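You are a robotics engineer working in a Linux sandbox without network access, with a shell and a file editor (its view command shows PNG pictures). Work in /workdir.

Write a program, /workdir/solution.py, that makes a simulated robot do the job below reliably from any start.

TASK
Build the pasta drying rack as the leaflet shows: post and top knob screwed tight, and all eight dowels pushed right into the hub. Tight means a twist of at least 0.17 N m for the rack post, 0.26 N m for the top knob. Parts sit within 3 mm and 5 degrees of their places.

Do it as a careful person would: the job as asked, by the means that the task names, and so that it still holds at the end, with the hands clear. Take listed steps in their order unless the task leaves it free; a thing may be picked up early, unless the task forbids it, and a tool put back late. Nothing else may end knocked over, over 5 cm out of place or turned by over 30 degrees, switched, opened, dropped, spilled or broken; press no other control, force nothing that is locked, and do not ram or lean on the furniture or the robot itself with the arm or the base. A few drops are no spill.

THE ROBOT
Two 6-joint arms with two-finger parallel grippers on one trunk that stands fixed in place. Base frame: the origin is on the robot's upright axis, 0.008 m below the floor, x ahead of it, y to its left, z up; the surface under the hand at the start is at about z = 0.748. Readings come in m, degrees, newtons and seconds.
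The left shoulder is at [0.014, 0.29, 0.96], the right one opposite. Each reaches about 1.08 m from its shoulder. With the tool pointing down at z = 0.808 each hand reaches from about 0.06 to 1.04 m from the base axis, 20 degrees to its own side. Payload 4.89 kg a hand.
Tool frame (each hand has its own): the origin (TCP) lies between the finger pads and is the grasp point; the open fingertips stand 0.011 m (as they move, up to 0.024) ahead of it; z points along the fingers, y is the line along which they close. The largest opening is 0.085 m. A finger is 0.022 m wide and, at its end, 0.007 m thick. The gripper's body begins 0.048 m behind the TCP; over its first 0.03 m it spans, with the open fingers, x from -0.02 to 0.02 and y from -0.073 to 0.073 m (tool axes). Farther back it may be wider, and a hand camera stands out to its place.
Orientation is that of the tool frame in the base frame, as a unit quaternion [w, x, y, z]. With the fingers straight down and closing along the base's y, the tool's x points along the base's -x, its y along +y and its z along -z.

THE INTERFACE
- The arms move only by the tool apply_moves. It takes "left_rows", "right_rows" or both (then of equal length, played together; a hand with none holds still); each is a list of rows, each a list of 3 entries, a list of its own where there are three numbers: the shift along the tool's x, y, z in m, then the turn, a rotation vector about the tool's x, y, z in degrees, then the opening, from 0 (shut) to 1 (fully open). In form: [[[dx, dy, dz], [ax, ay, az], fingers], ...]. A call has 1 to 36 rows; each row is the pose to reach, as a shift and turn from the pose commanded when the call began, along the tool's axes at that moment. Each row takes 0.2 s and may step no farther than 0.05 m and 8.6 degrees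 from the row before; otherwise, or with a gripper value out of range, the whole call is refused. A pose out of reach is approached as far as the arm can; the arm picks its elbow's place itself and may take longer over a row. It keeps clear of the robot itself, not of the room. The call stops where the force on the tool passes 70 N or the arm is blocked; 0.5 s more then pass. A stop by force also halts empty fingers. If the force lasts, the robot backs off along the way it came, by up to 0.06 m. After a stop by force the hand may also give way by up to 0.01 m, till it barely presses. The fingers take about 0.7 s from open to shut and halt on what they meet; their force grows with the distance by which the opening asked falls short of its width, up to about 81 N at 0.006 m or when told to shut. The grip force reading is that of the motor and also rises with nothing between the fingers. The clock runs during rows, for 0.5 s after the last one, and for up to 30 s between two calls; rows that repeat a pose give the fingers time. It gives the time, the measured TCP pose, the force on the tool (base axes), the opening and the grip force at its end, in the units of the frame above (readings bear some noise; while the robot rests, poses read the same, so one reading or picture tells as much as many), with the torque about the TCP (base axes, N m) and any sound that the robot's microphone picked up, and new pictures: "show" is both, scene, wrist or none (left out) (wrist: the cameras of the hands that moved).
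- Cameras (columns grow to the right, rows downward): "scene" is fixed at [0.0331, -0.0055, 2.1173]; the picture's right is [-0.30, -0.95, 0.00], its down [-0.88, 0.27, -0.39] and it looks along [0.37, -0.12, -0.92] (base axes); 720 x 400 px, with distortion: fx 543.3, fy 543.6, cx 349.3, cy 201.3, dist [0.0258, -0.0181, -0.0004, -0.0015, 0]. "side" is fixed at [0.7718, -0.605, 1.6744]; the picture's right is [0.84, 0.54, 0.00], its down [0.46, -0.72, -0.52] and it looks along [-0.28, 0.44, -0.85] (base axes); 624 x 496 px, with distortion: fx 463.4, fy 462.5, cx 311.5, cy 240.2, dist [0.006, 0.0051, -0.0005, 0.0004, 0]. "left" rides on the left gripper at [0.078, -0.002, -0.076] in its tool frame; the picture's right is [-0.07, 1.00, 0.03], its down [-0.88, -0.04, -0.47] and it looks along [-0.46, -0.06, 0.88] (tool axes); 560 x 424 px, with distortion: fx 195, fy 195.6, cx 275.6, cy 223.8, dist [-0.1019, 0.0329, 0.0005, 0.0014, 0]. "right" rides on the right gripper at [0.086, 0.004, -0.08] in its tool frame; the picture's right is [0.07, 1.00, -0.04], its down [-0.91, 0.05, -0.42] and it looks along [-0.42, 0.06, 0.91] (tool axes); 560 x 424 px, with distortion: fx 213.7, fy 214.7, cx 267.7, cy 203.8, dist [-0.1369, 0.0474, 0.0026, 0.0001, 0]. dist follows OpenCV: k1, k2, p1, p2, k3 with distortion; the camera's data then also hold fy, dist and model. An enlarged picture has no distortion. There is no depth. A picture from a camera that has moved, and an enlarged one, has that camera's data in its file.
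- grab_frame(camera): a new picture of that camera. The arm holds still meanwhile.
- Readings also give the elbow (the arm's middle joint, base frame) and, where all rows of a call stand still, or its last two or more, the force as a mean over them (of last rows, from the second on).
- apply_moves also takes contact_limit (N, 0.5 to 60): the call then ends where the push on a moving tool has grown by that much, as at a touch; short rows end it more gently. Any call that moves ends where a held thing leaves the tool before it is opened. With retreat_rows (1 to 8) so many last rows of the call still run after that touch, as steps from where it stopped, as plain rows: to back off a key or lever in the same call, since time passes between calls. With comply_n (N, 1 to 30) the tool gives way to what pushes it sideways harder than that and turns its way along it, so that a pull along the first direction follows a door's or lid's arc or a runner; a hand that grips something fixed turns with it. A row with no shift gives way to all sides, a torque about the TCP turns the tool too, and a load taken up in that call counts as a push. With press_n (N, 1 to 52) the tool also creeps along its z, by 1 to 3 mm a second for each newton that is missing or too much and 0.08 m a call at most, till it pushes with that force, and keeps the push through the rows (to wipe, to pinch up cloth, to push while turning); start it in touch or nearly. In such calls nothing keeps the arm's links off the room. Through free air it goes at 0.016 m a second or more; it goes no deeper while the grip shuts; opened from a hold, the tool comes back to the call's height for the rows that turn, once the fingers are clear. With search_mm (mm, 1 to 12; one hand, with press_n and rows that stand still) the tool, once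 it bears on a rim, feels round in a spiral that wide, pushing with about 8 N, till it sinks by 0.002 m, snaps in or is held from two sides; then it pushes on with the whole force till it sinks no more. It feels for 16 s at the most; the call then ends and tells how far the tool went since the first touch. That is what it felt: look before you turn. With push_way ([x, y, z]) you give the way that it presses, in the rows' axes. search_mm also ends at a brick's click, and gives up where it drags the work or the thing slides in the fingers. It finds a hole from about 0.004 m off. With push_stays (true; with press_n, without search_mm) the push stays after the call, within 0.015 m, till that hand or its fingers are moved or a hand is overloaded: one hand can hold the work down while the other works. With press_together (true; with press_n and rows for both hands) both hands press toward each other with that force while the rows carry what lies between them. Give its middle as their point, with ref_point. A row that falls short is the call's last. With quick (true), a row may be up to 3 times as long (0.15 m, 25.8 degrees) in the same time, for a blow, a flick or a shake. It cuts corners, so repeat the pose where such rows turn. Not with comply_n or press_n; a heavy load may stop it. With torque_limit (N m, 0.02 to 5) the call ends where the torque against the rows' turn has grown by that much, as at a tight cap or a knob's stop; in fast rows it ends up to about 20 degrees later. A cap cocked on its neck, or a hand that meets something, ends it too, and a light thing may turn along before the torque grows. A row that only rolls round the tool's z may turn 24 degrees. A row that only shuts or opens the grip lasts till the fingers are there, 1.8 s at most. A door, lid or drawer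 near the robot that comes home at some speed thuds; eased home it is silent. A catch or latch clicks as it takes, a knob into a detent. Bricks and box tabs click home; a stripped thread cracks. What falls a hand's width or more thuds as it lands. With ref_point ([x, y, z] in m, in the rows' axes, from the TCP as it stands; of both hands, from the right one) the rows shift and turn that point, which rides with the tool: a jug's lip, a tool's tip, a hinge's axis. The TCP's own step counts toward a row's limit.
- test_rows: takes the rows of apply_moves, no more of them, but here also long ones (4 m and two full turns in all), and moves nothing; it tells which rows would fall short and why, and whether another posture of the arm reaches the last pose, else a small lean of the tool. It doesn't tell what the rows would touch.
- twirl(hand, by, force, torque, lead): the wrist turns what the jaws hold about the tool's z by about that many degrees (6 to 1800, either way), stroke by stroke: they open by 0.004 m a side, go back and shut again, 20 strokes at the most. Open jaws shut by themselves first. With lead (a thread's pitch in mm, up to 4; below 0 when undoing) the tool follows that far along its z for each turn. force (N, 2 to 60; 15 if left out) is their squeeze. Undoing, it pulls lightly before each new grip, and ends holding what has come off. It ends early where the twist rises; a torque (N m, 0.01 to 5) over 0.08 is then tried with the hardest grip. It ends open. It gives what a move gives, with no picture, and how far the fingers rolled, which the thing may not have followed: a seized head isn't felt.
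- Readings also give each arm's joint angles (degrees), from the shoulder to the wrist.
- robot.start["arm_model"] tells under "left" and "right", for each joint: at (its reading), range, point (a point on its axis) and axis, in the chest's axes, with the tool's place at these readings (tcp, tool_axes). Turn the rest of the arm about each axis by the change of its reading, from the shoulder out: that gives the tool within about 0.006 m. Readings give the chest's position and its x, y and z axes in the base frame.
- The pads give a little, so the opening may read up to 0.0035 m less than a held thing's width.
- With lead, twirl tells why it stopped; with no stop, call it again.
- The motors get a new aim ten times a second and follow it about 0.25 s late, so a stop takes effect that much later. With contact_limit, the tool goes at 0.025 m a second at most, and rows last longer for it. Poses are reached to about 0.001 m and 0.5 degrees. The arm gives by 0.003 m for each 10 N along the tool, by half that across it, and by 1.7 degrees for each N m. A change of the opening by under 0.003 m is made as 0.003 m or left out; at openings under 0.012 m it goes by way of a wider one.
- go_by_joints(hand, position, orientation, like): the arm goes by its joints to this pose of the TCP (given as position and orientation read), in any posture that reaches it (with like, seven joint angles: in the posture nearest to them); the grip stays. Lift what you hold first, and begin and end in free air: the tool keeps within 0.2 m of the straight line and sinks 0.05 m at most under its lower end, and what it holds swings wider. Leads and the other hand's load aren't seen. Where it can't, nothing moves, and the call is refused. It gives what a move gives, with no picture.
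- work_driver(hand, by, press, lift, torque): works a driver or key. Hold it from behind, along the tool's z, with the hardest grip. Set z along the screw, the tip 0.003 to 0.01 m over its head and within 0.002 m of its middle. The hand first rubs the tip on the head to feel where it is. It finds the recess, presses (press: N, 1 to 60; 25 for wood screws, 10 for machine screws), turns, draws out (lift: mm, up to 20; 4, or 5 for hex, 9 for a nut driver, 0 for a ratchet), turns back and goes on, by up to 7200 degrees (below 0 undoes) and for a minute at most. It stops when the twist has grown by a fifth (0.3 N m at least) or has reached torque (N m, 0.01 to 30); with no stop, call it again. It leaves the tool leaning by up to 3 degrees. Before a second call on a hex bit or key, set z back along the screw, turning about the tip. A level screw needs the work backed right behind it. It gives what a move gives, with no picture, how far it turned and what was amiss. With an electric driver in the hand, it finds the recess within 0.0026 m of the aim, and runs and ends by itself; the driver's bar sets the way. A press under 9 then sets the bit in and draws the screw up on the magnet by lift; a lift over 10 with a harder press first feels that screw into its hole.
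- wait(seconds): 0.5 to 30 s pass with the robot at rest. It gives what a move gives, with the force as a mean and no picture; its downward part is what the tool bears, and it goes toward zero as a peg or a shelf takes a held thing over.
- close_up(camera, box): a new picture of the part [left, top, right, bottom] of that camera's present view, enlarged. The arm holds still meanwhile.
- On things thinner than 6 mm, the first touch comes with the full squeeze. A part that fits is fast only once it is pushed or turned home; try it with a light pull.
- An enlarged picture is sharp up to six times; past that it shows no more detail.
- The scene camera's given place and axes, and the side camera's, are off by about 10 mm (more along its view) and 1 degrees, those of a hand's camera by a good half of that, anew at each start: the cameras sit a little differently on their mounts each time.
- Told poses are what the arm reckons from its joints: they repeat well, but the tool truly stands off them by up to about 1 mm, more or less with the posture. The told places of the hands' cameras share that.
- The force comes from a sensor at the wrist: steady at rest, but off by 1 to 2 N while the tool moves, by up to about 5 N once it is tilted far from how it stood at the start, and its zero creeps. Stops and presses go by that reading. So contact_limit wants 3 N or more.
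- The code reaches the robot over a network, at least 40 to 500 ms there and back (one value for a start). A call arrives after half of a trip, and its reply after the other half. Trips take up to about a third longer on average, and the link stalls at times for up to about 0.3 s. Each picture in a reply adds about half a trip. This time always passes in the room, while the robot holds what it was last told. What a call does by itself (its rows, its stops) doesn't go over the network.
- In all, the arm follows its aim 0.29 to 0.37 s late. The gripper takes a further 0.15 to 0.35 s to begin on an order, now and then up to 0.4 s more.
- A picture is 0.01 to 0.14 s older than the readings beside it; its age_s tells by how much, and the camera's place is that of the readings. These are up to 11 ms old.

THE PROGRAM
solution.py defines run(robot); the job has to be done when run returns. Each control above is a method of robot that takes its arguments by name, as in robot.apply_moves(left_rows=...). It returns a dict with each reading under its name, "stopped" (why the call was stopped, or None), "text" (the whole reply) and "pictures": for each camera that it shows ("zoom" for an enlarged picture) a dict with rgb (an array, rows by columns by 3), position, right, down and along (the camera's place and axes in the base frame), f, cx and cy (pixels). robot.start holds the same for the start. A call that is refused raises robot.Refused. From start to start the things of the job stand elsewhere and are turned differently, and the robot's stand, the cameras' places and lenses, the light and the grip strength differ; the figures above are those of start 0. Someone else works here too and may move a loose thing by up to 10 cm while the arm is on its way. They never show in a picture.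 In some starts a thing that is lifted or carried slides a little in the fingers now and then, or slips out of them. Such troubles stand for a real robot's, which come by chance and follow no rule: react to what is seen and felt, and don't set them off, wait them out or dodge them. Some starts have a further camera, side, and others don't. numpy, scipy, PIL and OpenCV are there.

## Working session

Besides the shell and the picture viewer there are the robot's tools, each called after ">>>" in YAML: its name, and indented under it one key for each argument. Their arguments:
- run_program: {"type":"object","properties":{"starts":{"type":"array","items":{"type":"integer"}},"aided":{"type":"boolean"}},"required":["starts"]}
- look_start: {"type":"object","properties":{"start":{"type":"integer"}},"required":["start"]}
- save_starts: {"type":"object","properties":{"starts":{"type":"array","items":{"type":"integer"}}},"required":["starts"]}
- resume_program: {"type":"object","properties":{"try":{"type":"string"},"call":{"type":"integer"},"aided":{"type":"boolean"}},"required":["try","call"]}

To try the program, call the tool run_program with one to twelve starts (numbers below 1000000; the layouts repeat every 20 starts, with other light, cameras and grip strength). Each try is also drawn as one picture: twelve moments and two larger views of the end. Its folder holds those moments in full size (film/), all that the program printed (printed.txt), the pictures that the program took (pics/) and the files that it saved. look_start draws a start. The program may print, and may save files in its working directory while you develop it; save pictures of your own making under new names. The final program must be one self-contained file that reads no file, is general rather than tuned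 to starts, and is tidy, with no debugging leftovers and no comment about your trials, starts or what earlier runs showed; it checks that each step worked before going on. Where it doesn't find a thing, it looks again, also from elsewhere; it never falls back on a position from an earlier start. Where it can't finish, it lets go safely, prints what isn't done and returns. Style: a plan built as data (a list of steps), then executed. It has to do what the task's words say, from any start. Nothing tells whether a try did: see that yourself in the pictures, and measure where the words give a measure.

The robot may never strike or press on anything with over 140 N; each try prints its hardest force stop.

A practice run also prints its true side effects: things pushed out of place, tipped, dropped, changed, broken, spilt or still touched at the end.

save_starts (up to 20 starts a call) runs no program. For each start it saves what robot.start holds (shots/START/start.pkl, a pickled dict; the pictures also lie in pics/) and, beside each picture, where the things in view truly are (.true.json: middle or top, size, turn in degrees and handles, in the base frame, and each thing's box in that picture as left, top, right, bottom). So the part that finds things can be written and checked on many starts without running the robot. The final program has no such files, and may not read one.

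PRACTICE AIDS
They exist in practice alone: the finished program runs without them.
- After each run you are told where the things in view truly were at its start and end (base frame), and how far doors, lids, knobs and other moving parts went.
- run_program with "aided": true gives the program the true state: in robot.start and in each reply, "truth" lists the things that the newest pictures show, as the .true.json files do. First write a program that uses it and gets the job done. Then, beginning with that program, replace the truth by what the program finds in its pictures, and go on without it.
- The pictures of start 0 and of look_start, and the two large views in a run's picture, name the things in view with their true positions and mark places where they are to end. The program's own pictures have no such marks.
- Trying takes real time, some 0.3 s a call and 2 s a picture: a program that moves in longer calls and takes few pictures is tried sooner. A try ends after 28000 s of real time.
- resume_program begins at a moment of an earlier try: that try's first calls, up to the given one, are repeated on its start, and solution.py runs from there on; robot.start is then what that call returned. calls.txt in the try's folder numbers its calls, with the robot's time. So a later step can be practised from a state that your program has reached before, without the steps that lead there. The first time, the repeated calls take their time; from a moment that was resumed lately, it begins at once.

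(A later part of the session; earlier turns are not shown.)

>>> run_program:
  starts: [138,139,140,142,144,146,149,151,152,153,154,156]
  aided: true

```text
start 138: the program ran to its end; ended at 605 s after 228 calls; force stops 0; side effects: none; picture: runs/049_start138/film.png
truly, at the start (base frame, m): marble foot middle [0.581, 0.202, 0.751], turned -92.0 degrees; rack hub middle [0.487, 0.336, 0.755], turned 13.0 degrees; drying dowel middle [0.424, 0.548, 0.759], turned -50.0 degrees; drying dowel middle [0.456, 0.515, 0.759], turned -50.0 degrees; drying dowel middle [0.488, 0.482, 0.759], turned -50.0 degrees; drying dowel middle [0.512, 0.443, 0.759], turned -50.0 degrees; drying dowel middle [0.734, -0.028, 0.759], turned -102.0 degrees; drying dowel middle [0.728, -0.072, 0.759], turned -102.0 degrees; drying dowel middle [0.712, -0.116, 0.759], turned -102.0 degrees; drying dowel middle [0.705, -0.16, 0.759], turned -102.0 degrees; rack post middle [0.406, 0.206, 0.769], turned -170.0 degrees; top knob middle [0.762, 0.087, 0.752], turned -145.0 degrees; leaflet middle [0.847, 0.406, 0.861], turned -73.0 degrees; dowel cradle middle [0.471, 0.497, 0.746], turned -50.0 degrees; dowel cradle middle [0.72, -0.094, 0.746], turned -102.0 degrees; post cradle middle [0.401, 0.232, 0.75], turned 10.0 degrees
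truly, at the end (base frame, m): marble foot middle [0.581, 0.205, 0.751], turned -93.0 degrees; rack hub middle [0.487, 0.336, 0.755], turned 13.0 degrees; drying dowel middle [0.424, 0.548, 0.759], turned -50.0 degrees; drying dowel middle [0.456, 0.515, 0.759], turned -50.0 degrees; drying dowel middle [0.488, 0.482, 0.759], turned -50.0 degrees; drying dowel middle [0.512, 0.443, 0.759], turned -50.0 degrees; drying dowel middle [0.734, -0.028, 0.759], turned -102.0 degrees; drying dowel middle [0.728, -0.072, 0.759], turned -102.0 degrees; drying dowel middle [0.712, -0.116, 0.759], turned -102.0 degrees; drying dowel middle [0.705, -0.16, 0.759], turned -102.0 degrees; rack post middle [0.581, 0.205, 0.9], turned -23.0 degrees; top knob middle [0.9, -0.079, 0.752], turned 154.0 degrees
Trying to screw the post tight: row 1 steps farther than a row can; nothing moved
Trying to screw the post tight: row 1 steps farther than a row can; nothing moved
Trying to screw the post tight: row 1 steps farther than a row can; nothing moved
Trying to screw the post tight: row 1 steps farther than a row can; nothing moved
Trying to screw the post tight: row 1 steps farther than a row can; nothing moved
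Trying to screw the post tight: row 1 steps farther than a row can; nothing moved
Trying to screw the post tight: row 1 steps farther than a row can; nothing moved
Not done: screw the post tight; slide the hub onto the post; push dowel 1 into the hub; push dowel 2 into the hub; push dowel 3 into the hub; push dowel 4 into the hub; push dowel 5 into the hub; push dowel 6 into the hub; push dowel 7 into the hub; push dowel 8 into the hub; let go of the hub; start the top knob on its thread; screw the top knob tight; take the hands away

start 139: the program ran to its end; ended at 561 s after 258 calls; force stops 0; side effects: none; picture: runs/049_start139/film.png
truly, at the start (base frame, m): marble foot middle [0.649, 0.013, 0.761], turned 178.0 degrees; rack hub middle [0.66, 0.216, 0.766], turned 61.0 degrees; drying dowel middle [0.521, 0.439, 0.77], turned -82.0 degrees; drying dowel middle [0.531, 0.395, 0.77], turned -82.0 degrees; drying dowel middle [0.54, 0.35, 0.77], turned -82.0 degrees; drying dowel middle [0.541, 0.304, 0.77], turned -82.0 degrees; drying dowel middle [0.6, -0.242, 0.77], turned -75.0 degrees; drying dowel middle [0.615, -0.284, 0.77], turned -75.0 degrees; drying dowel middle [0.621, -0.33, 0.77], turned -75.0 degrees; drying dowel middle [0.636, -0.372, 0.77], turned -75.0 degrees; rack post middle [0.427, 0.046, 0.779], turned 14.0 degrees; top knob middle [0.673, -0.144, 0.762], turned -83.0 degrees; dowel cradle middle [0.534, 0.372, 0.757], turned -82.0 degrees; dowel cradle middle [0.618, -0.307, 0.757], turned -75.0 degrees; leaflet middle [0.907, 0.265, 0.873], turned -94.0 degrees; post cradle middle [0.422, 0.072, 0.76], turned 14.0 degrees
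truly, at the end (base frame, m): marble foot middle [0.654, 0.012, 0.761], turned 175.0 degrees; rack hub middle [0.66, 0.216, 0.766], turned 61.0 degrees; drying dowel middle [0.521, 0.439, 0.77], turned -82.0 degrees; drying dowel middle [0.531, 0.395, 0.77], turned -82.0 degrees; drying dowel middle [0.54, 0.35, 0.77], turned -82.0 degrees; drying dowel middle [0.541, 0.304, 0.77], turned -82.0 degrees; drying dowel middle [0.6, -0.242, 0.77], turned -75.0 degrees; drying dowel middle [0.615, -0.284, 0.77], turned -75.0 degrees; drying dowel middle [0.621, -0.33, 0.77], turned -75.0 degrees; drying dowel middle [0.636, -0.372, 0.77], turned -75.0 degrees; rack post middle [0.654, 0.012, 0.91], turned -30.0 degrees; top knob middle [0.781, -0.259, 0.762], turned -81.0 degrees
Trying to find the parts: the views of the foot do not agree
Trying to screw the post tight: row 1 steps farther than a row can; nothing moved
Trying to screw the post tight: row 1 steps farther than a row can; nothing moved
Trying to screw the post tight: row 1 steps farther than a row can; nothing moved
Trying to screw the post tight: row 1 steps farther than a row can; nothing moved
Trying to screw the post tight: row 1 steps farther than a row can; nothing moved
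Trying to screw the post tight: row 1 steps farther than a row can; nothing moved
Trying to screw the post tight: row 1 steps farther than a row can; nothing moved
Not done: screw the post tight; slide the hub onto the post; push dowel 1 into the hub; push dowel 2 into the hub; push dowel 3 into the hub; push dowel 4 into the hub; push dowel 5 into the hub; push dowel 6 into the hub; push dowel 7 into the hub; push dowel 8 into the hub; let go of the hub; start the top knob on its thread; screw the top knob tight; take the hands away

start 140: the program ran to its end; ended at 524 s after 242 calls; force stops 0; side effects: none; picture: runs/049_start140/film.png
truly, at the start (base frame, m): marble foot middle [0.659, -0.197, 0.765], turned 9.0 degrees; rack hub middle [0.574, -0.019, 0.77], turned -90.0 degrees; drying dowel middle [0.656, 0.264, 0.774], turned -134.0 degrees; drying dowel middle [0.626, 0.228, 0.774], turned -134.0 degrees; drying dowel middle [0.595, 0.192, 0.774], turned -134.0 degrees; drying dowel middle [0.558, 0.164, 0.774], turned -134.0 degrees; drying dowel middle [0.439, -0.394, 0.774], turned -71.0 degrees; drying dowel middle [0.458, -0.438, 0.774], turned -71.0 degrees; drying dowel middle [0.466, -0.483, 0.774], turned -71.0 degrees; drying dowel middle [0.484, -0.526, 0.774], turned -71.0 degrees; rack post middle [0.455, -0.06, 0.784], turned 18.0 degrees; top knob middle [0.634, -0.382, 0.766], turned 11.0 degrees; tumbler middle [0.577, -0.676, 0.794], turned 122.0 degrees; balsamic bottle middle [0.73, -0.597, 0.824], turned 98.0 degrees; dowel cradle middle [0.462, -0.46, 0.76], turned -71.0 degrees; post cradle middle [0.448, -0.034, 0.764], turned 18.0 degrees
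truly, at the end (base frame, m): marble foot middle [0.661, -0.195, 0.765], turned 9.0 degrees; rack hub middle [0.574, -0.019, 0.77], turned -90.0 degrees; drying dowel middle [0.656, 0.264, 0.774], turned -134.0 degrees; drying dowel middle [0.626, 0.228, 0.774], turned -134.0 degrees; drying dowel middle [0.595, 0.192, 0.774], turned -134.0 degrees; drying dowel middle [0.558, 0.164, 0.774], turned -134.0 degrees; drying dowel middle [0.439, -0.394, 0.774], turned -71.0 degrees; drying dowel middle [0.458, -0.438, 0.774], turned -71.0 degrees; drying dowel middle [0.466, -0.483, 0.774], turned -71.0 degrees; drying dowel middle [0.484, -0.526, 0.774], turned -71.0 degrees; rack post middle [0.661, -0.195, 0.918], turned -44.0 degrees; top knob middle [0.63, -0.47, 0.766], turned 37.0 degrees; dowel cradle middle [0.462, -0.46, 0.76], turned -71.0 degrees
Trying to put the top knob where the dowels will not overhang it: the knob has moved
Trying to screw the post tight: row 1 steps farther than a row can; nothing moved
Trying to screw the post tight: row 1 steps farther than a row can; nothing moved
Trying to screw the post tight: row 1 steps farther than a row can; nothing moved
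Trying to screw the post tight: row 1 steps farther than a row can; nothing moved
Trying to screw the post tight: row 1 steps farther than a row can; nothing moved
Trying to screw the post tight: row 1 steps farther than a row can; nothing moved
Trying to screw the post tight: row 1 steps farther than a row can; nothing moved
Not done: screw the post tight; slide the hub onto the post; push dowel 1 into the hub; push dowel 2 into the hub; push dowel 3 into the hub; push dowel 4 into the hub; push dowel 5 into the hub; push dowel 6 into the hub; push dowel 7 into the hub; push dowel 8 into the hub; let go of the hub; start the top knob on its thread; screw the top knob tight; take the hands away

start 142: the program ran to its end; ended at 492 s after 226 calls; force stops 0; side effects: none; picture: runs/049_start142/film.png
truly, at the start (base frame, m): marble foot middle [0.572, -0.246, 0.764], turned 64.0 degrees; rack hub middle [0.507, -0.018, 0.768], turned -88.0 degrees; drying dowel middle [0.683, 0.142, 0.772], turned -76.0 degrees; drying dowel middle [0.696, 0.102, 0.772], turned -76.0 degrees; drying dowel middle [0.709, 0.061, 0.772], turned -76.0 degrees; drying dowel middle [0.713, 0.018, 0.772], turned -76.0 degrees; drying dowel middle [0.407, -0.48, 0.772], turned -138.0 degrees; drying dowel middle [0.378, -0.51, 0.772], turned -138.0 degrees; drying dowel middle [0.342, -0.535, 0.772], turned -138.0 degrees; drying dowel middle [0.313, -0.565, 0.772], turned -138.0 degrees; rack post middle [0.434, -0.275, 0.781], turned -13.0 degrees; top knob middle [0.609, -0.463, 0.765], turned 29.0 degrees; dowel cradle middle [0.36, -0.523, 0.76], turned -138.0 degrees; dowel cradle middle [0.701, 0.081, 0.76], turned -76.0 degrees; post cradle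 middle [0.44, -0.251, 0.763], turned -13.0 degrees; pink salt rock middle [0.504, -0.751, 0.803], turned 52.0 degrees
truly, at the end (base frame, m): marble foot middle [0.572, -0.245, 0.764], turned 63.0 degrees; rack hub middle [0.507, -0.018, 0.768], turned -88.0 degrees; drying dowel middle [0.683, 0.142, 0.772], turned -76.0 degrees; drying dowel middle [0.696, 0.102, 0.772], turned -76.0 degrees; drying dowel middle [0.709, 0.061, 0.772], turned -76.0 degrees; drying dowel middle [0.713, 0.018, 0.772], turned -76.0 degrees; drying dowel middle [0.407, -0.48, 0.772], turned -138.0 degrees; drying dowel middle [0.378, -0.51, 0.772], turned -138.0 degrees; drying dowel middle [0.342, -0.535, 0.772], turned -138.0 degrees; drying dowel middle [0.313, -0.565, 0.772], turned -138.0 degrees; rack post middle [0.572, -0.245, 0.904], turned -117.0 degrees; top knob middle [0.57, -0.56, 0.765], turned 41.0 degrees
Trying to screw the post tight: row 1 steps farther than a row can; nothing moved
Trying to screw the post tight: row 1 steps farther than a row can; nothing moved
Trying to screw the post tight: row 1 steps farther than a row can; nothing moved
Trying to screw the post tight: row 1 steps farther than a row can; nothing moved
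Trying to screw the post tight: row 1 steps farther than a row can; nothing moved
Trying to screw the post tight: row 1 steps farther than a row can; nothing moved
Trying to screw the post tight: row 1 steps farther than a row can; nothing moved
Not done: screw the post tight; slide the hub onto the post; push dowel 1 into the hub; push dowel 2 into the hub; push dowel 3 into the hub; push dowel 4 into the hub; push dowel 5 into the hub; push dowel 6 into the hub; push dowel 7 into the hub; push dowel 8 into the hub; let go of the hub; start the top knob on its thread; screw the top knob tight; take the hands away

start 144: the program ran to its end; ended at 440 s after 217 calls; force stops 0; side effects: none; picture: runs/049_start144/film.png
truly, at the start (base frame, m): marble foot middle [0.731, 0.085, 0.755], turned -178.0 degrees; rack hub middle [0.777, 0.263, 0.759], turned 91.0 degrees; drying dowel middle [0.513, 0.382, 0.763], turned -80.0 degrees; drying dowel middle [0.524, 0.339, 0.763], turned -80.0 degrees; drying dowel middle [0.535, 0.295, 0.763], turned -80.0 degrees; drying dowel middle [0.536, 0.25, 0.763], turned -80.0 degrees; drying dowel middle [0.748, -0.154, 0.763], turned -62.0 degrees; drying dowel middle [0.771, -0.19, 0.763], turned -62.0 degrees; drying dowel middle [0.787, -0.234, 0.763], turned -62.0 degrees; drying dowel middle [0.81, -0.272, 0.763], turned -62.0 degrees; rack post middle [0.549, 0.07, 0.772], turned -156.0 degrees; top knob middle [0.867, 0.032, 0.756], turned 67.0 degrees; dowel cradle middle [0.528, 0.316, 0.75], turned -80.0 degrees; leaflet middle [0.93, 0.322, 0.868], turned -78.0 degrees; post cradle middle [0.537, 0.093, 0.754], turned 25.0 degrees; dowel cradle middle [0.779, -0.212, 0.75], turned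 -62.0 degrees
truly, at the end (base frame, m): marble foot middle [0.731, 0.085, 0.755], turned -179.0 degrees; rack hub middle [0.777, 0.263, 0.759], turned 91.0 degrees; drying dowel middle [0.513, 0.382, 0.763], turned -80.0 degrees; drying dowel middle [0.524, 0.339, 0.763], turned -80.0 degrees; drying dowel middle [0.535, 0.295, 0.763], turned -80.0 degrees; drying dowel middle [0.536, 0.25, 0.763], turned -80.0 degrees; drying dowel middle [0.748, -0.154, 0.763], turned -62.0 degrees; drying dowel middle [0.771, -0.19, 0.763], turned -62.0 degrees; drying dowel middle [0.787, -0.234, 0.763], turned -62.0 degrees; drying dowel middle [0.81, -0.272, 0.763], turned -62.0 degrees; rack post middle [0.731, 0.085, 0.901], turned -100.0 degrees; top knob middle [0.93, -0.17, 0.756], turned 36.0 degrees
Trying to screw the post tight: row 1 steps farther than a row can; nothing moved
Trying to screw the post tight: row 1 steps farther than a row can; nothing moved
Trying to screw the post tight: row 1 steps farther than a row can; nothing moved
Trying to screw the post tight: row 1 steps farther than a row can; nothing moved
Trying to screw the post tight: row 1 steps farther than a row can; nothing moved
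Trying to screw the post tight: row 1 steps farther than a row can; nothing moved
Trying to screw the post tight: row 1 steps farther than a row can; nothing moved
Not done: screw the post tight; slide the hub onto the post; push dowel 1 into the hub; push dowel 2 into the hub; push dowel 3 into the hub; push dowel 4 into the hub; push dowel 5 into the hub; push dowel 6 into the hub; push dowel 7 into the hub; push dowel 8 into the hub; let go of the hub; start the top knob on its thread; screw the top knob tight; take the hands away

start 146: the program ran to its end; ended at 526 s after 227 calls; force stops 0; side effects: none; picture: runs/049_start146/film.png
truly, at the start (base frame, m): marble foot middle [0.564, 0.118, 0.755], turned -164.0 degrees; rack hub middle [0.6, 0.281, 0.758], turned -9.0 degrees; drying dowel middle [0.519, 0.585, 0.762], turned -104.0 degrees; drying dowel middle [0.512, 0.545, 0.762], turned -104.0 degrees; drying dowel middle [0.505, 0.504, 0.762], turned -104.0 degrees; drying dowel middle [0.489, 0.466, 0.762], turned -104.0 degrees; drying dowel middle [0.641, -0.124, 0.762], turned -110.0 degrees; drying dowel middle [0.63, -0.162, 0.762], turned -110.0 degrees; drying dowel middle [0.611, -0.2, 0.762], turned -110.0 degrees; drying dowel middle [0.599, -0.239, 0.762], turned -110.0 degrees; rack post middle [0.364, 0.173, 0.771], turned -12.0 degrees; top knob middle [0.635, -0.046, 0.756], turned -89.0 degrees; leaflet middle [0.747, 0.509, 0.88], turned -80.0 degrees; dowel cradle middle [0.621, -0.181, 0.75], turned -110.0 degrees; chilli oil bottle middle [0.804, 0.09, 0.84], turned -86.0 degrees; dowel cradle middle [0.507, 0.524, 0.75], turned -104.0 degrees
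truly, at the end (base frame, m): marble foot middle [0.565, 0.121, 0.755], turned -164.0 degrees; rack hub middle [0.6, 0.281, 0.758], turned -9.0 degrees; drying dowel middle [0.519, 0.585, 0.762], turned -104.0 degrees; drying dowel middle [0.512, 0.545, 0.762], turned -104.0 degrees; drying dowel middle [0.505, 0.504, 0.762], turned -104.0 degrees; drying dowel middle [0.489, 0.466, 0.762], turned -104.0 degrees; drying dowel middle [0.641, -0.124, 0.762], turned -110.0 degrees; drying dowel middle [0.63, -0.162, 0.762], turned -110.0 degrees; drying dowel middle [0.611, -0.2, 0.762], turned -110.0 degrees; drying dowel middle [0.599, -0.239, 0.762], turned -110.0 degrees; rack post middle [0.565, 0.121, 0.889], turned -19.0 degrees; top knob middle [0.81, -0.11, 0.756], turned -153.0 degrees
Trying to screw the post tight: row 1 steps farther than a row can; nothing moved
Trying to screw the post tight: row 1 steps farther than a row can; nothing moved
Trying to screw the post tight: row 1 steps farther than a row can; nothing moved
Trying to screw the post tight: row 1 steps farther than a row can; nothing moved
Trying to screw the post tight: row 1 steps farther than a row can; nothing moved
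Trying to screw the post tight: row 1 steps farther than a row can; nothing moved
Trying to screw the post tight: row 1 steps farther than a row can; nothing moved
Not done: screw the post tight; slide the hub onto the post; push dowel 1 into the hub; push dowel 2 into the hub; push dowel 3 into the hub; push dowel 4 into the hub; push dowel 5 into the hub; push dowel 6 into the hub; push dowel 7 into the hub; push dowel 8 into the hub; let go of the hub; start the top knob on its thread; screw the top knob tight; take the hands away

start 149: the program ran to its end; ended at 490 s after 219 calls; force stops 0; side effects: none; picture: runs/049_start149/film.png
truly, at the start (base frame, m): marble foot middle [0.749, -0.065, 0.747], turned -76.0 degrees; rack hub middle [0.833, 0.144, 0.751], turned -101.0 degrees; drying dowel middle [0.689, 0.344, 0.755], turned -97.0 degrees; drying dowel middle [0.686, 0.303, 0.755], turned -97.0 degrees; drying dowel middle [0.684, 0.262, 0.755], turned -97.0 degrees; drying dowel middle [0.673, 0.222, 0.755], turned -97.0 degrees; drying dowel middle [0.551, -0.336, 0.755], turned -90.0 degrees; drying dowel middle [0.553, -0.376, 0.755], turned -90.0 degrees; drying dowel middle [0.547, -0.418, 0.755], turned -90.0 degrees; drying dowel middle [0.55, -0.459, 0.755], turned -90.0 degrees; rack post middle [0.518, -0.16, 0.763], turned 167.0 degrees; top knob middle [0.857, -0.259, 0.748], turned 135.0 degrees; dowel cradle middle [0.55, -0.397, 0.743], turned -90.0 degrees; dowel cradle middle [0.684, 0.282, 0.743], turned -97.0 degrees; post cradle middle [0.523, -0.137, 0.746], turned -13.0 degrees; balsamic bottle middle [0.524, 0.454, 0.808], turned -179.0 degrees
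truly, at the end (base frame, m): marble foot middle [0.748, -0.065, 0.747], turned -77.0 degrees; rack hub middle [0.833, 0.144, 0.751], turned -101.0 degrees; drying dowel middle [0.689, 0.344, 0.755], turned -97.0 degrees; drying dowel middle [0.686, 0.303, 0.755], turned -97.0 degrees; drying dowel middle [0.684, 0.262, 0.755], turned -97.0 degrees; drying dowel middle [0.673, 0.222, 0.755], turned -97.0 degrees; drying dowel middle [0.551, -0.336, 0.755], turned -90.0 degrees; drying dowel middle [0.553, -0.376, 0.755], turned -90.0 degrees; drying dowel middle [0.547, -0.418, 0.755], turned -90.0 degrees; drying dowel middle [0.55, -0.459, 0.755], turned -90.0 degrees; rack post middle [0.748, -0.065, 0.883], turned -50.0 degrees; top knob middle [0.81, -0.35, 0.748], turned 133.0 degrees; balsamic bottle middle [0.524, 0.454, 0.808], turned -179.0 degrees
Trying to screw the post tight: row 1 steps farther than a row can; nothing moved
Trying to screw the post tight: row 1 steps farther than a row can; nothing moved
Trying to screw the post tight: row 1 steps farther than a row can; nothing moved
Trying to screw the post tight: row 1 steps farther than a row can; nothing moved
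Trying to screw the post tight: row 1 steps farther than a row can; nothing moved
Trying to screw the post tight: row 1 steps farther than a row can; nothing moved
Trying to screw the post tight: row 1 steps farther than a row can; nothing moved
Not done: screw the post tight; slide the hub onto the post; push dowel 1 into the hub; push dowel 2 into the hub; push dowel 3 into the hub; push dowel 4 into the hub; push dowel 5 into the hub; push dowel 6 into the hub; push dowel 7 into the hub; push dowel 8 into the hub; let go of the hub; start the top knob on its thread; screw the top knob tight; take the hands away

start 151: the program ran to its end; ended at 481 s after 228 calls; force stops 0; side effects: none; picture: runs/049_start151/film.png
truly, at the start (base frame, m): marble foot middle [0.601, 0.043, 0.754], turned -13.0 degrees; rack hub middle [0.605, 0.243, 0.758], turned -129.0 degrees; drying dowel middle [0.441, 0.465, 0.762], turned -114.0 degrees; drying dowel middle [0.427, 0.426, 0.762], turned -114.0 degrees; drying dowel middle [0.412, 0.387, 0.762], turned -114.0 degrees; drying dowel middle [0.39, 0.352, 0.762], turned -114.0 degrees; drying dowel middle [0.628, -0.14, 0.762], turned -88.0 degrees; drying dowel middle [0.633, -0.18, 0.762], turned -88.0 degrees; drying dowel middle [0.628, -0.223, 0.762], turned -88.0 degrees; drying dowel middle [0.632, -0.263, 0.762], turned -88.0 degrees; rack post middle [0.333, 0.032, 0.771], turned 26.0 degrees; top knob middle [0.647, -0.083, 0.755], turned 15.0 degrees; leaflet middle [0.815, 0.289, 0.881], turned -83.0 degrees; dowel cradle middle [0.63, -0.202, 0.75], turned -88.0 degrees; dowel cradle middle [0.418, 0.407, 0.75], turned -114.0 degrees; chilli oil bottle middle [0.85, -0.037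, 0.84], turned -147.0 degrees
truly, at the end (base frame, m): marble foot middle [0.603, 0.045, 0.754], turned -19.0 degrees; rack hub middle [0.605, 0.243, 0.758], turned -129.0 degrees; drying dowel middle [0.441, 0.465, 0.762], turned -114.0 degrees; drying dowel middle [0.427, 0.426, 0.762], turned -114.0 degrees; drying dowel middle [0.412, 0.387, 0.762], turned -114.0 degrees; drying dowel middle [0.39, 0.352, 0.762], turned -114.0 degrees; drying dowel middle [0.628, -0.14, 0.762], turned -88.0 degrees; drying dowel middle [0.633, -0.18, 0.762], turned -88.0 degrees; drying dowel middle [0.628, -0.223, 0.762], turned -88.0 degrees; drying dowel middle [0.632, -0.263, 0.762], turned -88.0 degrees; rack post middle [0.603, 0.045, 0.891], turned -25.0 degrees; top knob middle [0.45, -0.17, 0.755], turned -1.0 degrees
Trying to screw the post tight: row 1 steps farther than a row can; nothing moved
Trying to screw the post tight: row 1 steps farther than a row can; nothing moved
Trying to screw the post tight: row 1 steps farther than a row can; nothing moved
Trying to screw the post tight: row 1 steps farther than a row can; nothing moved
Trying to screw the post tight: row 1 steps farther than a row can; nothing moved
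Trying to screw the post tight: row 1 steps farther than a row can; nothing moved
Trying to screw the post tight: row 1 steps farther than a row can; nothing moved
Not done: screw the post tight; slide the hub onto the post; push dowel 1 into the hub; push dowel 2 into the hub; push dowel 3 into the hub; push dowel 4 into the hub; push dowel 5 into the hub; push dowel 6 into the hub; push dowel 7 into the hub; push dowel 8 into the hub; let go of the hub; start the top knob on its thread; screw the top knob tight; take the hands away

start 152: the program ran to its end; ended at 516 s after 213 calls; force stops 0; side effects: none; picture: runs/049_start152/film.png
truly, at the start (base frame, m): marble foot middle [0.623, -0.215, 0.753], turned -111.0 degrees; rack hub middle [0.701, -0.023, 0.756], turned -84.0 degrees; drying dowel middle [0.477, 0.151, 0.76], turned -69.0 degrees; drying dowel middle [0.495, 0.114, 0.76], turned -69.0 degrees; drying dowel middle [0.513, 0.076, 0.76], turned -69.0 degrees; drying dowel middle [0.522, 0.035, 0.76], turned -69.0 degrees; drying dowel middle [0.435, -0.448, 0.76], turned -133.0 degrees; drying dowel middle [0.409, -0.48, 0.76], turned -133.0 degrees; drying dowel middle [0.376, -0.507, 0.76], turned -133.0 degrees; drying dowel middle [0.349, -0.539, 0.76], turned -133.0 degrees; rack post middle [0.437, -0.153, 0.769], turned 17.0 degrees; top knob middle [0.559, -0.349, 0.754], turned -59.0 degrees; dowel cradle middle [0.393, -0.493, 0.748], turned -133.0 degrees; post cradle middle [0.431, -0.13, 0.752], turned 17.0 degrees; spray bottle middle [0.713, 0.14, 0.872], turned 66.0 degrees; dowel cradle middle [0.502, 0.094, 0.748], turned -69.0 degrees
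truly, at the end (base frame, m): marble foot middle [0.623, -0.217, 0.753], turned -110.0 degrees; rack hub middle [0.701, -0.023, 0.756], turned -84.0 degrees; drying dowel middle [0.477, 0.151, 0.76], turned -69.0 degrees; drying dowel middle [0.495, 0.114, 0.76], turned -69.0 degrees; drying dowel middle [0.513, 0.076, 0.76], turned -69.0 degrees; drying dowel middle [0.522, 0.035, 0.76], turned -69.0 degrees; drying dowel middle [0.435, -0.448, 0.76], turned -133.0 degrees; drying dowel middle [0.409, -0.48, 0.76], turned -133.0 degrees; drying dowel middle [0.376, -0.507, 0.76], turned -133.0 degrees; drying dowel middle [0.349, -0.539, 0.76], turned -133.0 degrees; rack post middle [0.623, -0.217, 0.89], turned -45.0 degrees; top knob middle [0.6, -0.501, 0.754], turned -40.0 degrees
Trying to screw the post tight: row 1 steps farther than a row can; nothing moved
Trying to screw the post tight: row 1 steps farther than a row can; nothing moved
Trying to screw the post tight: row 1 steps farther than a row can; nothing moved
Trying to screw the post tight: row 1 steps farther than a row can; nothing moved
Trying to screw the post tight: row 1 steps farther than a row can; nothing moved
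Trying to screw the post tight: row 1 steps farther than a row can; nothing moved
Trying to screw the post tight: row 1 steps farther than a row can; nothing moved
Not done: screw the post tight; slide the hub onto the post; push dowel 1 into the hub; push dowel 2 into the hub; push dowel 3 into the hub; push dowel 4 into the hub; push dowel 5 into the hub; push dowel 6 into the hub; push dowel 7 into the hub; push dowel 8 into the hub; let go of the hub; start the top knob on its thread; screw the top knob tight; take the hands away

start 153: the program ran to its end; ended at 3788 s after 2015 calls; force stops 0; side effects: none; picture: runs/049_start153/film.png
truly, at the start (base frame, m): marble foot middle [0.865, -0.033, 0.756], turned -83.0 degrees; rack hub middle [0.875, 0.174, 0.76], turned -111.0 degrees; drying dowel middle [0.777, 0.399, 0.765], turned -86.0 degrees; drying dowel middle [0.784, 0.354, 0.765], turned -86.0 degrees; drying dowel middle [0.79, 0.309, 0.765], turned -86.0 degrees; drying dowel middle [0.787, 0.264, 0.765], turned -86.0 degrees; drying dowel middle [0.839, -0.24, 0.765], turned -69.0 degrees; drying dowel middle [0.858, -0.281, 0.765], turned -69.0 degrees; drying dowel middle [0.868, -0.325, 0.765], turned -69.0 degrees; drying dowel middle [0.888, -0.366, 0.765], turned -69.0 degrees; rack post middle [0.695, -0.002, 0.774], turned -168.0 degrees; top knob middle [0.941, -0.131, 0.757], turned 115.0 degrees; post cradle middle [0.688, 0.022, 0.755], turned 12.0 degrees; dowel cradle middle [0.863, -0.303, 0.751], turned -69.0 degrees; dowel cradle middle [0.785, 0.331, 0.751], turned -86.0 degrees
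truly, at the end (base frame, m): marble foot middle [0.871, -0.044, 0.756], turned -115.0 degrees; rack hub middle [0.871, -0.044, 1.014], turned 155.0 degrees; drying dowel middle [0.963, -0.085, 1.005], turned 66.0 degrees; drying dowel middle [0.913, 0.048, 1.005], turned 155.0 degrees; drying dowel middle [0.829, -0.135, 1.005], turned -25.0 degrees; drying dowel middle [0.78, -0.003, 1.003], turned -115.0 degrees; drying dowel middle [0.906, -0.139, 1.004], turned 20.0 degrees; drying dowel middle [0.836, 0.05, 1.002], turned -160.0 degrees; drying dowel middle [0.777, -0.079, 1.002], turned -70.0 degrees; drying dowel middle [0.966, -0.009, 1.004], turned 110.0 degrees; rack post middle [0.871, -0.044, 0.904], turned 165.0 degrees; top knob middle [0.871, -0.044, 1.053], turned 176.0 degrees
Trying to screw the post tight: the post does not come tight
Trying to screw the post tight: the post does not come tight
Trying to push dowel 4 into the hub: the dowel is not where it was seen
Trying to push dowel 4 into the hub: the dowel is not where it was seen
Trying to screw the top knob tight: the knob does not come tight
Trying to screw the top knob tight: the knob does not come tight
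Trying to screw the top knob tight: the knob does not come tight
Trying to screw the top knob tight: the knob does not come tight
Trying to screw the top knob tight: the knob does not come tight
The rack is built.

start 154: the program ran to its end; ended at 463 s after 227 calls; force stops 0; side effects: none; picture: runs/049_start154/film.png
truly, at the start (base frame, m): marble foot middle [0.66, 0.137, 0.754], turned -74.0 degrees; rack hub middle [0.548, 0.339, 0.759], turned -47.0 degrees; drying dowel middle [0.627, 0.572, 0.763], turned -90.0 degrees; drying dowel middle [0.63, 0.528, 0.763], turned -90.0 degrees; drying dowel middle [0.633, 0.484, 0.763], turned -90.0 degrees; drying dowel middle [0.627, 0.44, 0.763], turned -90.0 degrees; drying dowel middle [0.58, -0.119, 0.763], turned -52.0 degrees; drying dowel middle [0.608, -0.15, 0.763], turned -52.0 degrees; drying dowel middle [0.632, -0.189, 0.763], turned -52.0 degrees; drying dowel middle [0.661, -0.221, 0.763], turned -52.0 degrees; rack post middle [0.472, 0.173, 0.772], turned 3.0 degrees; top knob middle [0.732, -0.023, 0.756], turned 53.0 degrees; dowel cradle middle [0.62, -0.17, 0.75], turned -52.0 degrees; chilli oil bottle middle [0.865, -0.112, 0.839], turned -57.0 degrees; tumbler middle [0.75, -0.349, 0.784], turned -127.0 degrees; post cradle middle [0.472, 0.198, 0.753], turned 3.0 degrees
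truly, at the end (base frame, m): marble foot middle [0.664, 0.137, 0.754], turned -77.0 degrees; rack hub middle [0.548, 0.339, 0.759], turned -47.0 degrees; drying dowel middle [0.627, 0.572, 0.763], turned -90.0 degrees; drying dowel middle [0.63, 0.528, 0.763], turned -90.0 degrees; drying dowel middle [0.633, 0.484, 0.763], turned -90.0 degrees; drying dowel middle [0.627, 0.44, 0.763], turned -90.0 degrees; drying dowel middle [0.58, -0.119, 0.763], turned -52.0 degrees; drying dowel middle [0.608, -0.15, 0.763], turned -52.0 degrees; drying dowel middle [0.632, -0.189, 0.763], turned -52.0 degrees; drying dowel middle [0.661, -0.221, 0.763], turned -52.0 degrees; rack post middle [0.664, 0.137, 0.898], turned -89.0 degrees; top knob middle [0.54, -0.32, 0.756], turned 24.0 degrees
Trying to screw the post tight: row 1 steps farther than a row can; nothing moved
Trying to screw the post tight: row 1 steps farther than a row can; nothing moved
Trying to screw the post tight: row 1 steps farther than a row can; nothing moved
Trying to screw the post tight: row 1 steps farther than a row can; nothing moved
Trying to screw the post tight: row 1 steps farther than a row can; nothing moved
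Trying to screw the post tight: row 1 steps farther than a row can; nothing moved
Trying to screw the post tight: row 1 steps farther than a row can; nothing moved
Not done: screw the post tight; slide the hub onto the post; push dowel 1 into the hub; push dowel 2 into the hub; push dowel 3 into the hub; push dowel 4 into the hub; push dowel 5 into the hub; push dowel 6 into the hub; push dowel 7 into the hub; push dowel 8 into the hub; let go of the hub; start the top knob on its thread; screw the top knob tight; take the hands away

start 156: the program ran to its end; ended at 495 s after 231 calls; force stops 0; side effects: none; picture: runs/049_start156/film.png
truly, at the start (base frame, m): marble foot middle [0.701, 0.089, 0.75], turned -90.0 degrees; rack hub middle [0.584, 0.283, 0.754], turned 32.0 degrees; drying dowel middle [0.615, 0.504, 0.758], turned -64.0 degrees; drying dowel middle [0.637, 0.466, 0.758], turned -64.0 degrees; drying dowel middle [0.66, 0.427, 0.758], turned -64.0 degrees; drying dowel middle [0.674, 0.385, 0.758], turned -64.0 degrees; drying dowel middle [0.696, -0.151, 0.758], turned -113.0 degrees; drying dowel middle [0.681, -0.193, 0.758], turned -113.0 degrees; drying dowel middle [0.657, -0.232, 0.758], turned -113.0 degrees; drying dowel middle [0.642, -0.274, 0.758], turned -113.0 degrees; rack post middle [0.557, 0.039, 0.767], turned 177.0 degrees; top knob middle [0.838, 0.04, 0.751], turned -168.0 degrees; dowel cradle middle [0.648, 0.445, 0.745], turned -64.0 degrees; dowel cradle middle [0.669, -0.213, 0.745], turned -113.0 degrees; leaflet middle [0.913, 0.382, 0.862], turned -83.0 degrees; post cradle middle [0.557, 0.064, 0.749], turned -3.0 degrees
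truly, at the end (base frame, m): marble foot middle [0.703, 0.089, 0.75], turned -91.0 degrees; rack hub middle [0.584, 0.283, 0.754], turned 32.0 degrees; drying dowel middle [0.615, 0.504, 0.758], turned -64.0 degrees; drying dowel middle [0.637, 0.466, 0.758], turned -64.0 degrees; drying dowel middle [0.66, 0.427, 0.758], turned -64.0 degrees; drying dowel middle [0.674, 0.385, 0.758], turned -64.0 degrees; drying dowel middle [0.696, -0.151, 0.758], turned -113.0 degrees; drying dowel middle [0.681, -0.193, 0.758], turned -113.0 degrees; drying dowel middle [0.657, -0.232, 0.758], turned -113.0 degrees; drying dowel middle [0.642, -0.274, 0.758], turned -113.0 degrees; rack post middle [0.703, 0.089, 0.895], turned -33.0 degrees; top knob middle [0.899, -0.169, 0.751], turned -168.0 degrees; chilli oil bottle middle [0.437, 0.563, 0.834], turned 42.0 degrees
Trying to screw the post tight: row 1 steps farther than a row can; nothing moved
Trying to screw the post tight: row 1 steps farther than a row can; nothing moved
Trying to screw the post tight: row 1 steps farther than a row can; nothing moved
Trying to screw the post tight: row 1 steps farther than a row can; nothing moved
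Trying to screw the post tight: row 1 steps farther than a row can; nothing moved
Trying to screw the post tight: row 1 steps farther than a row can; nothing moved
Trying to screw the post tight: row 1 steps farther than a row can; nothing moved
Not done: screw the post tight; slide the hub onto the post; push dowel 1 into the hub; push dowel 2 into the hub; push dowel 3 into the hub; push dowel 4 into the hub; push dowel 5 into the hub; push dowel 6 into the hub; push dowel 7 into the hub; push dowel 8 into the hub; let go of the hub; start the top knob on its thread; screw the top knob tight; take the hands away
```

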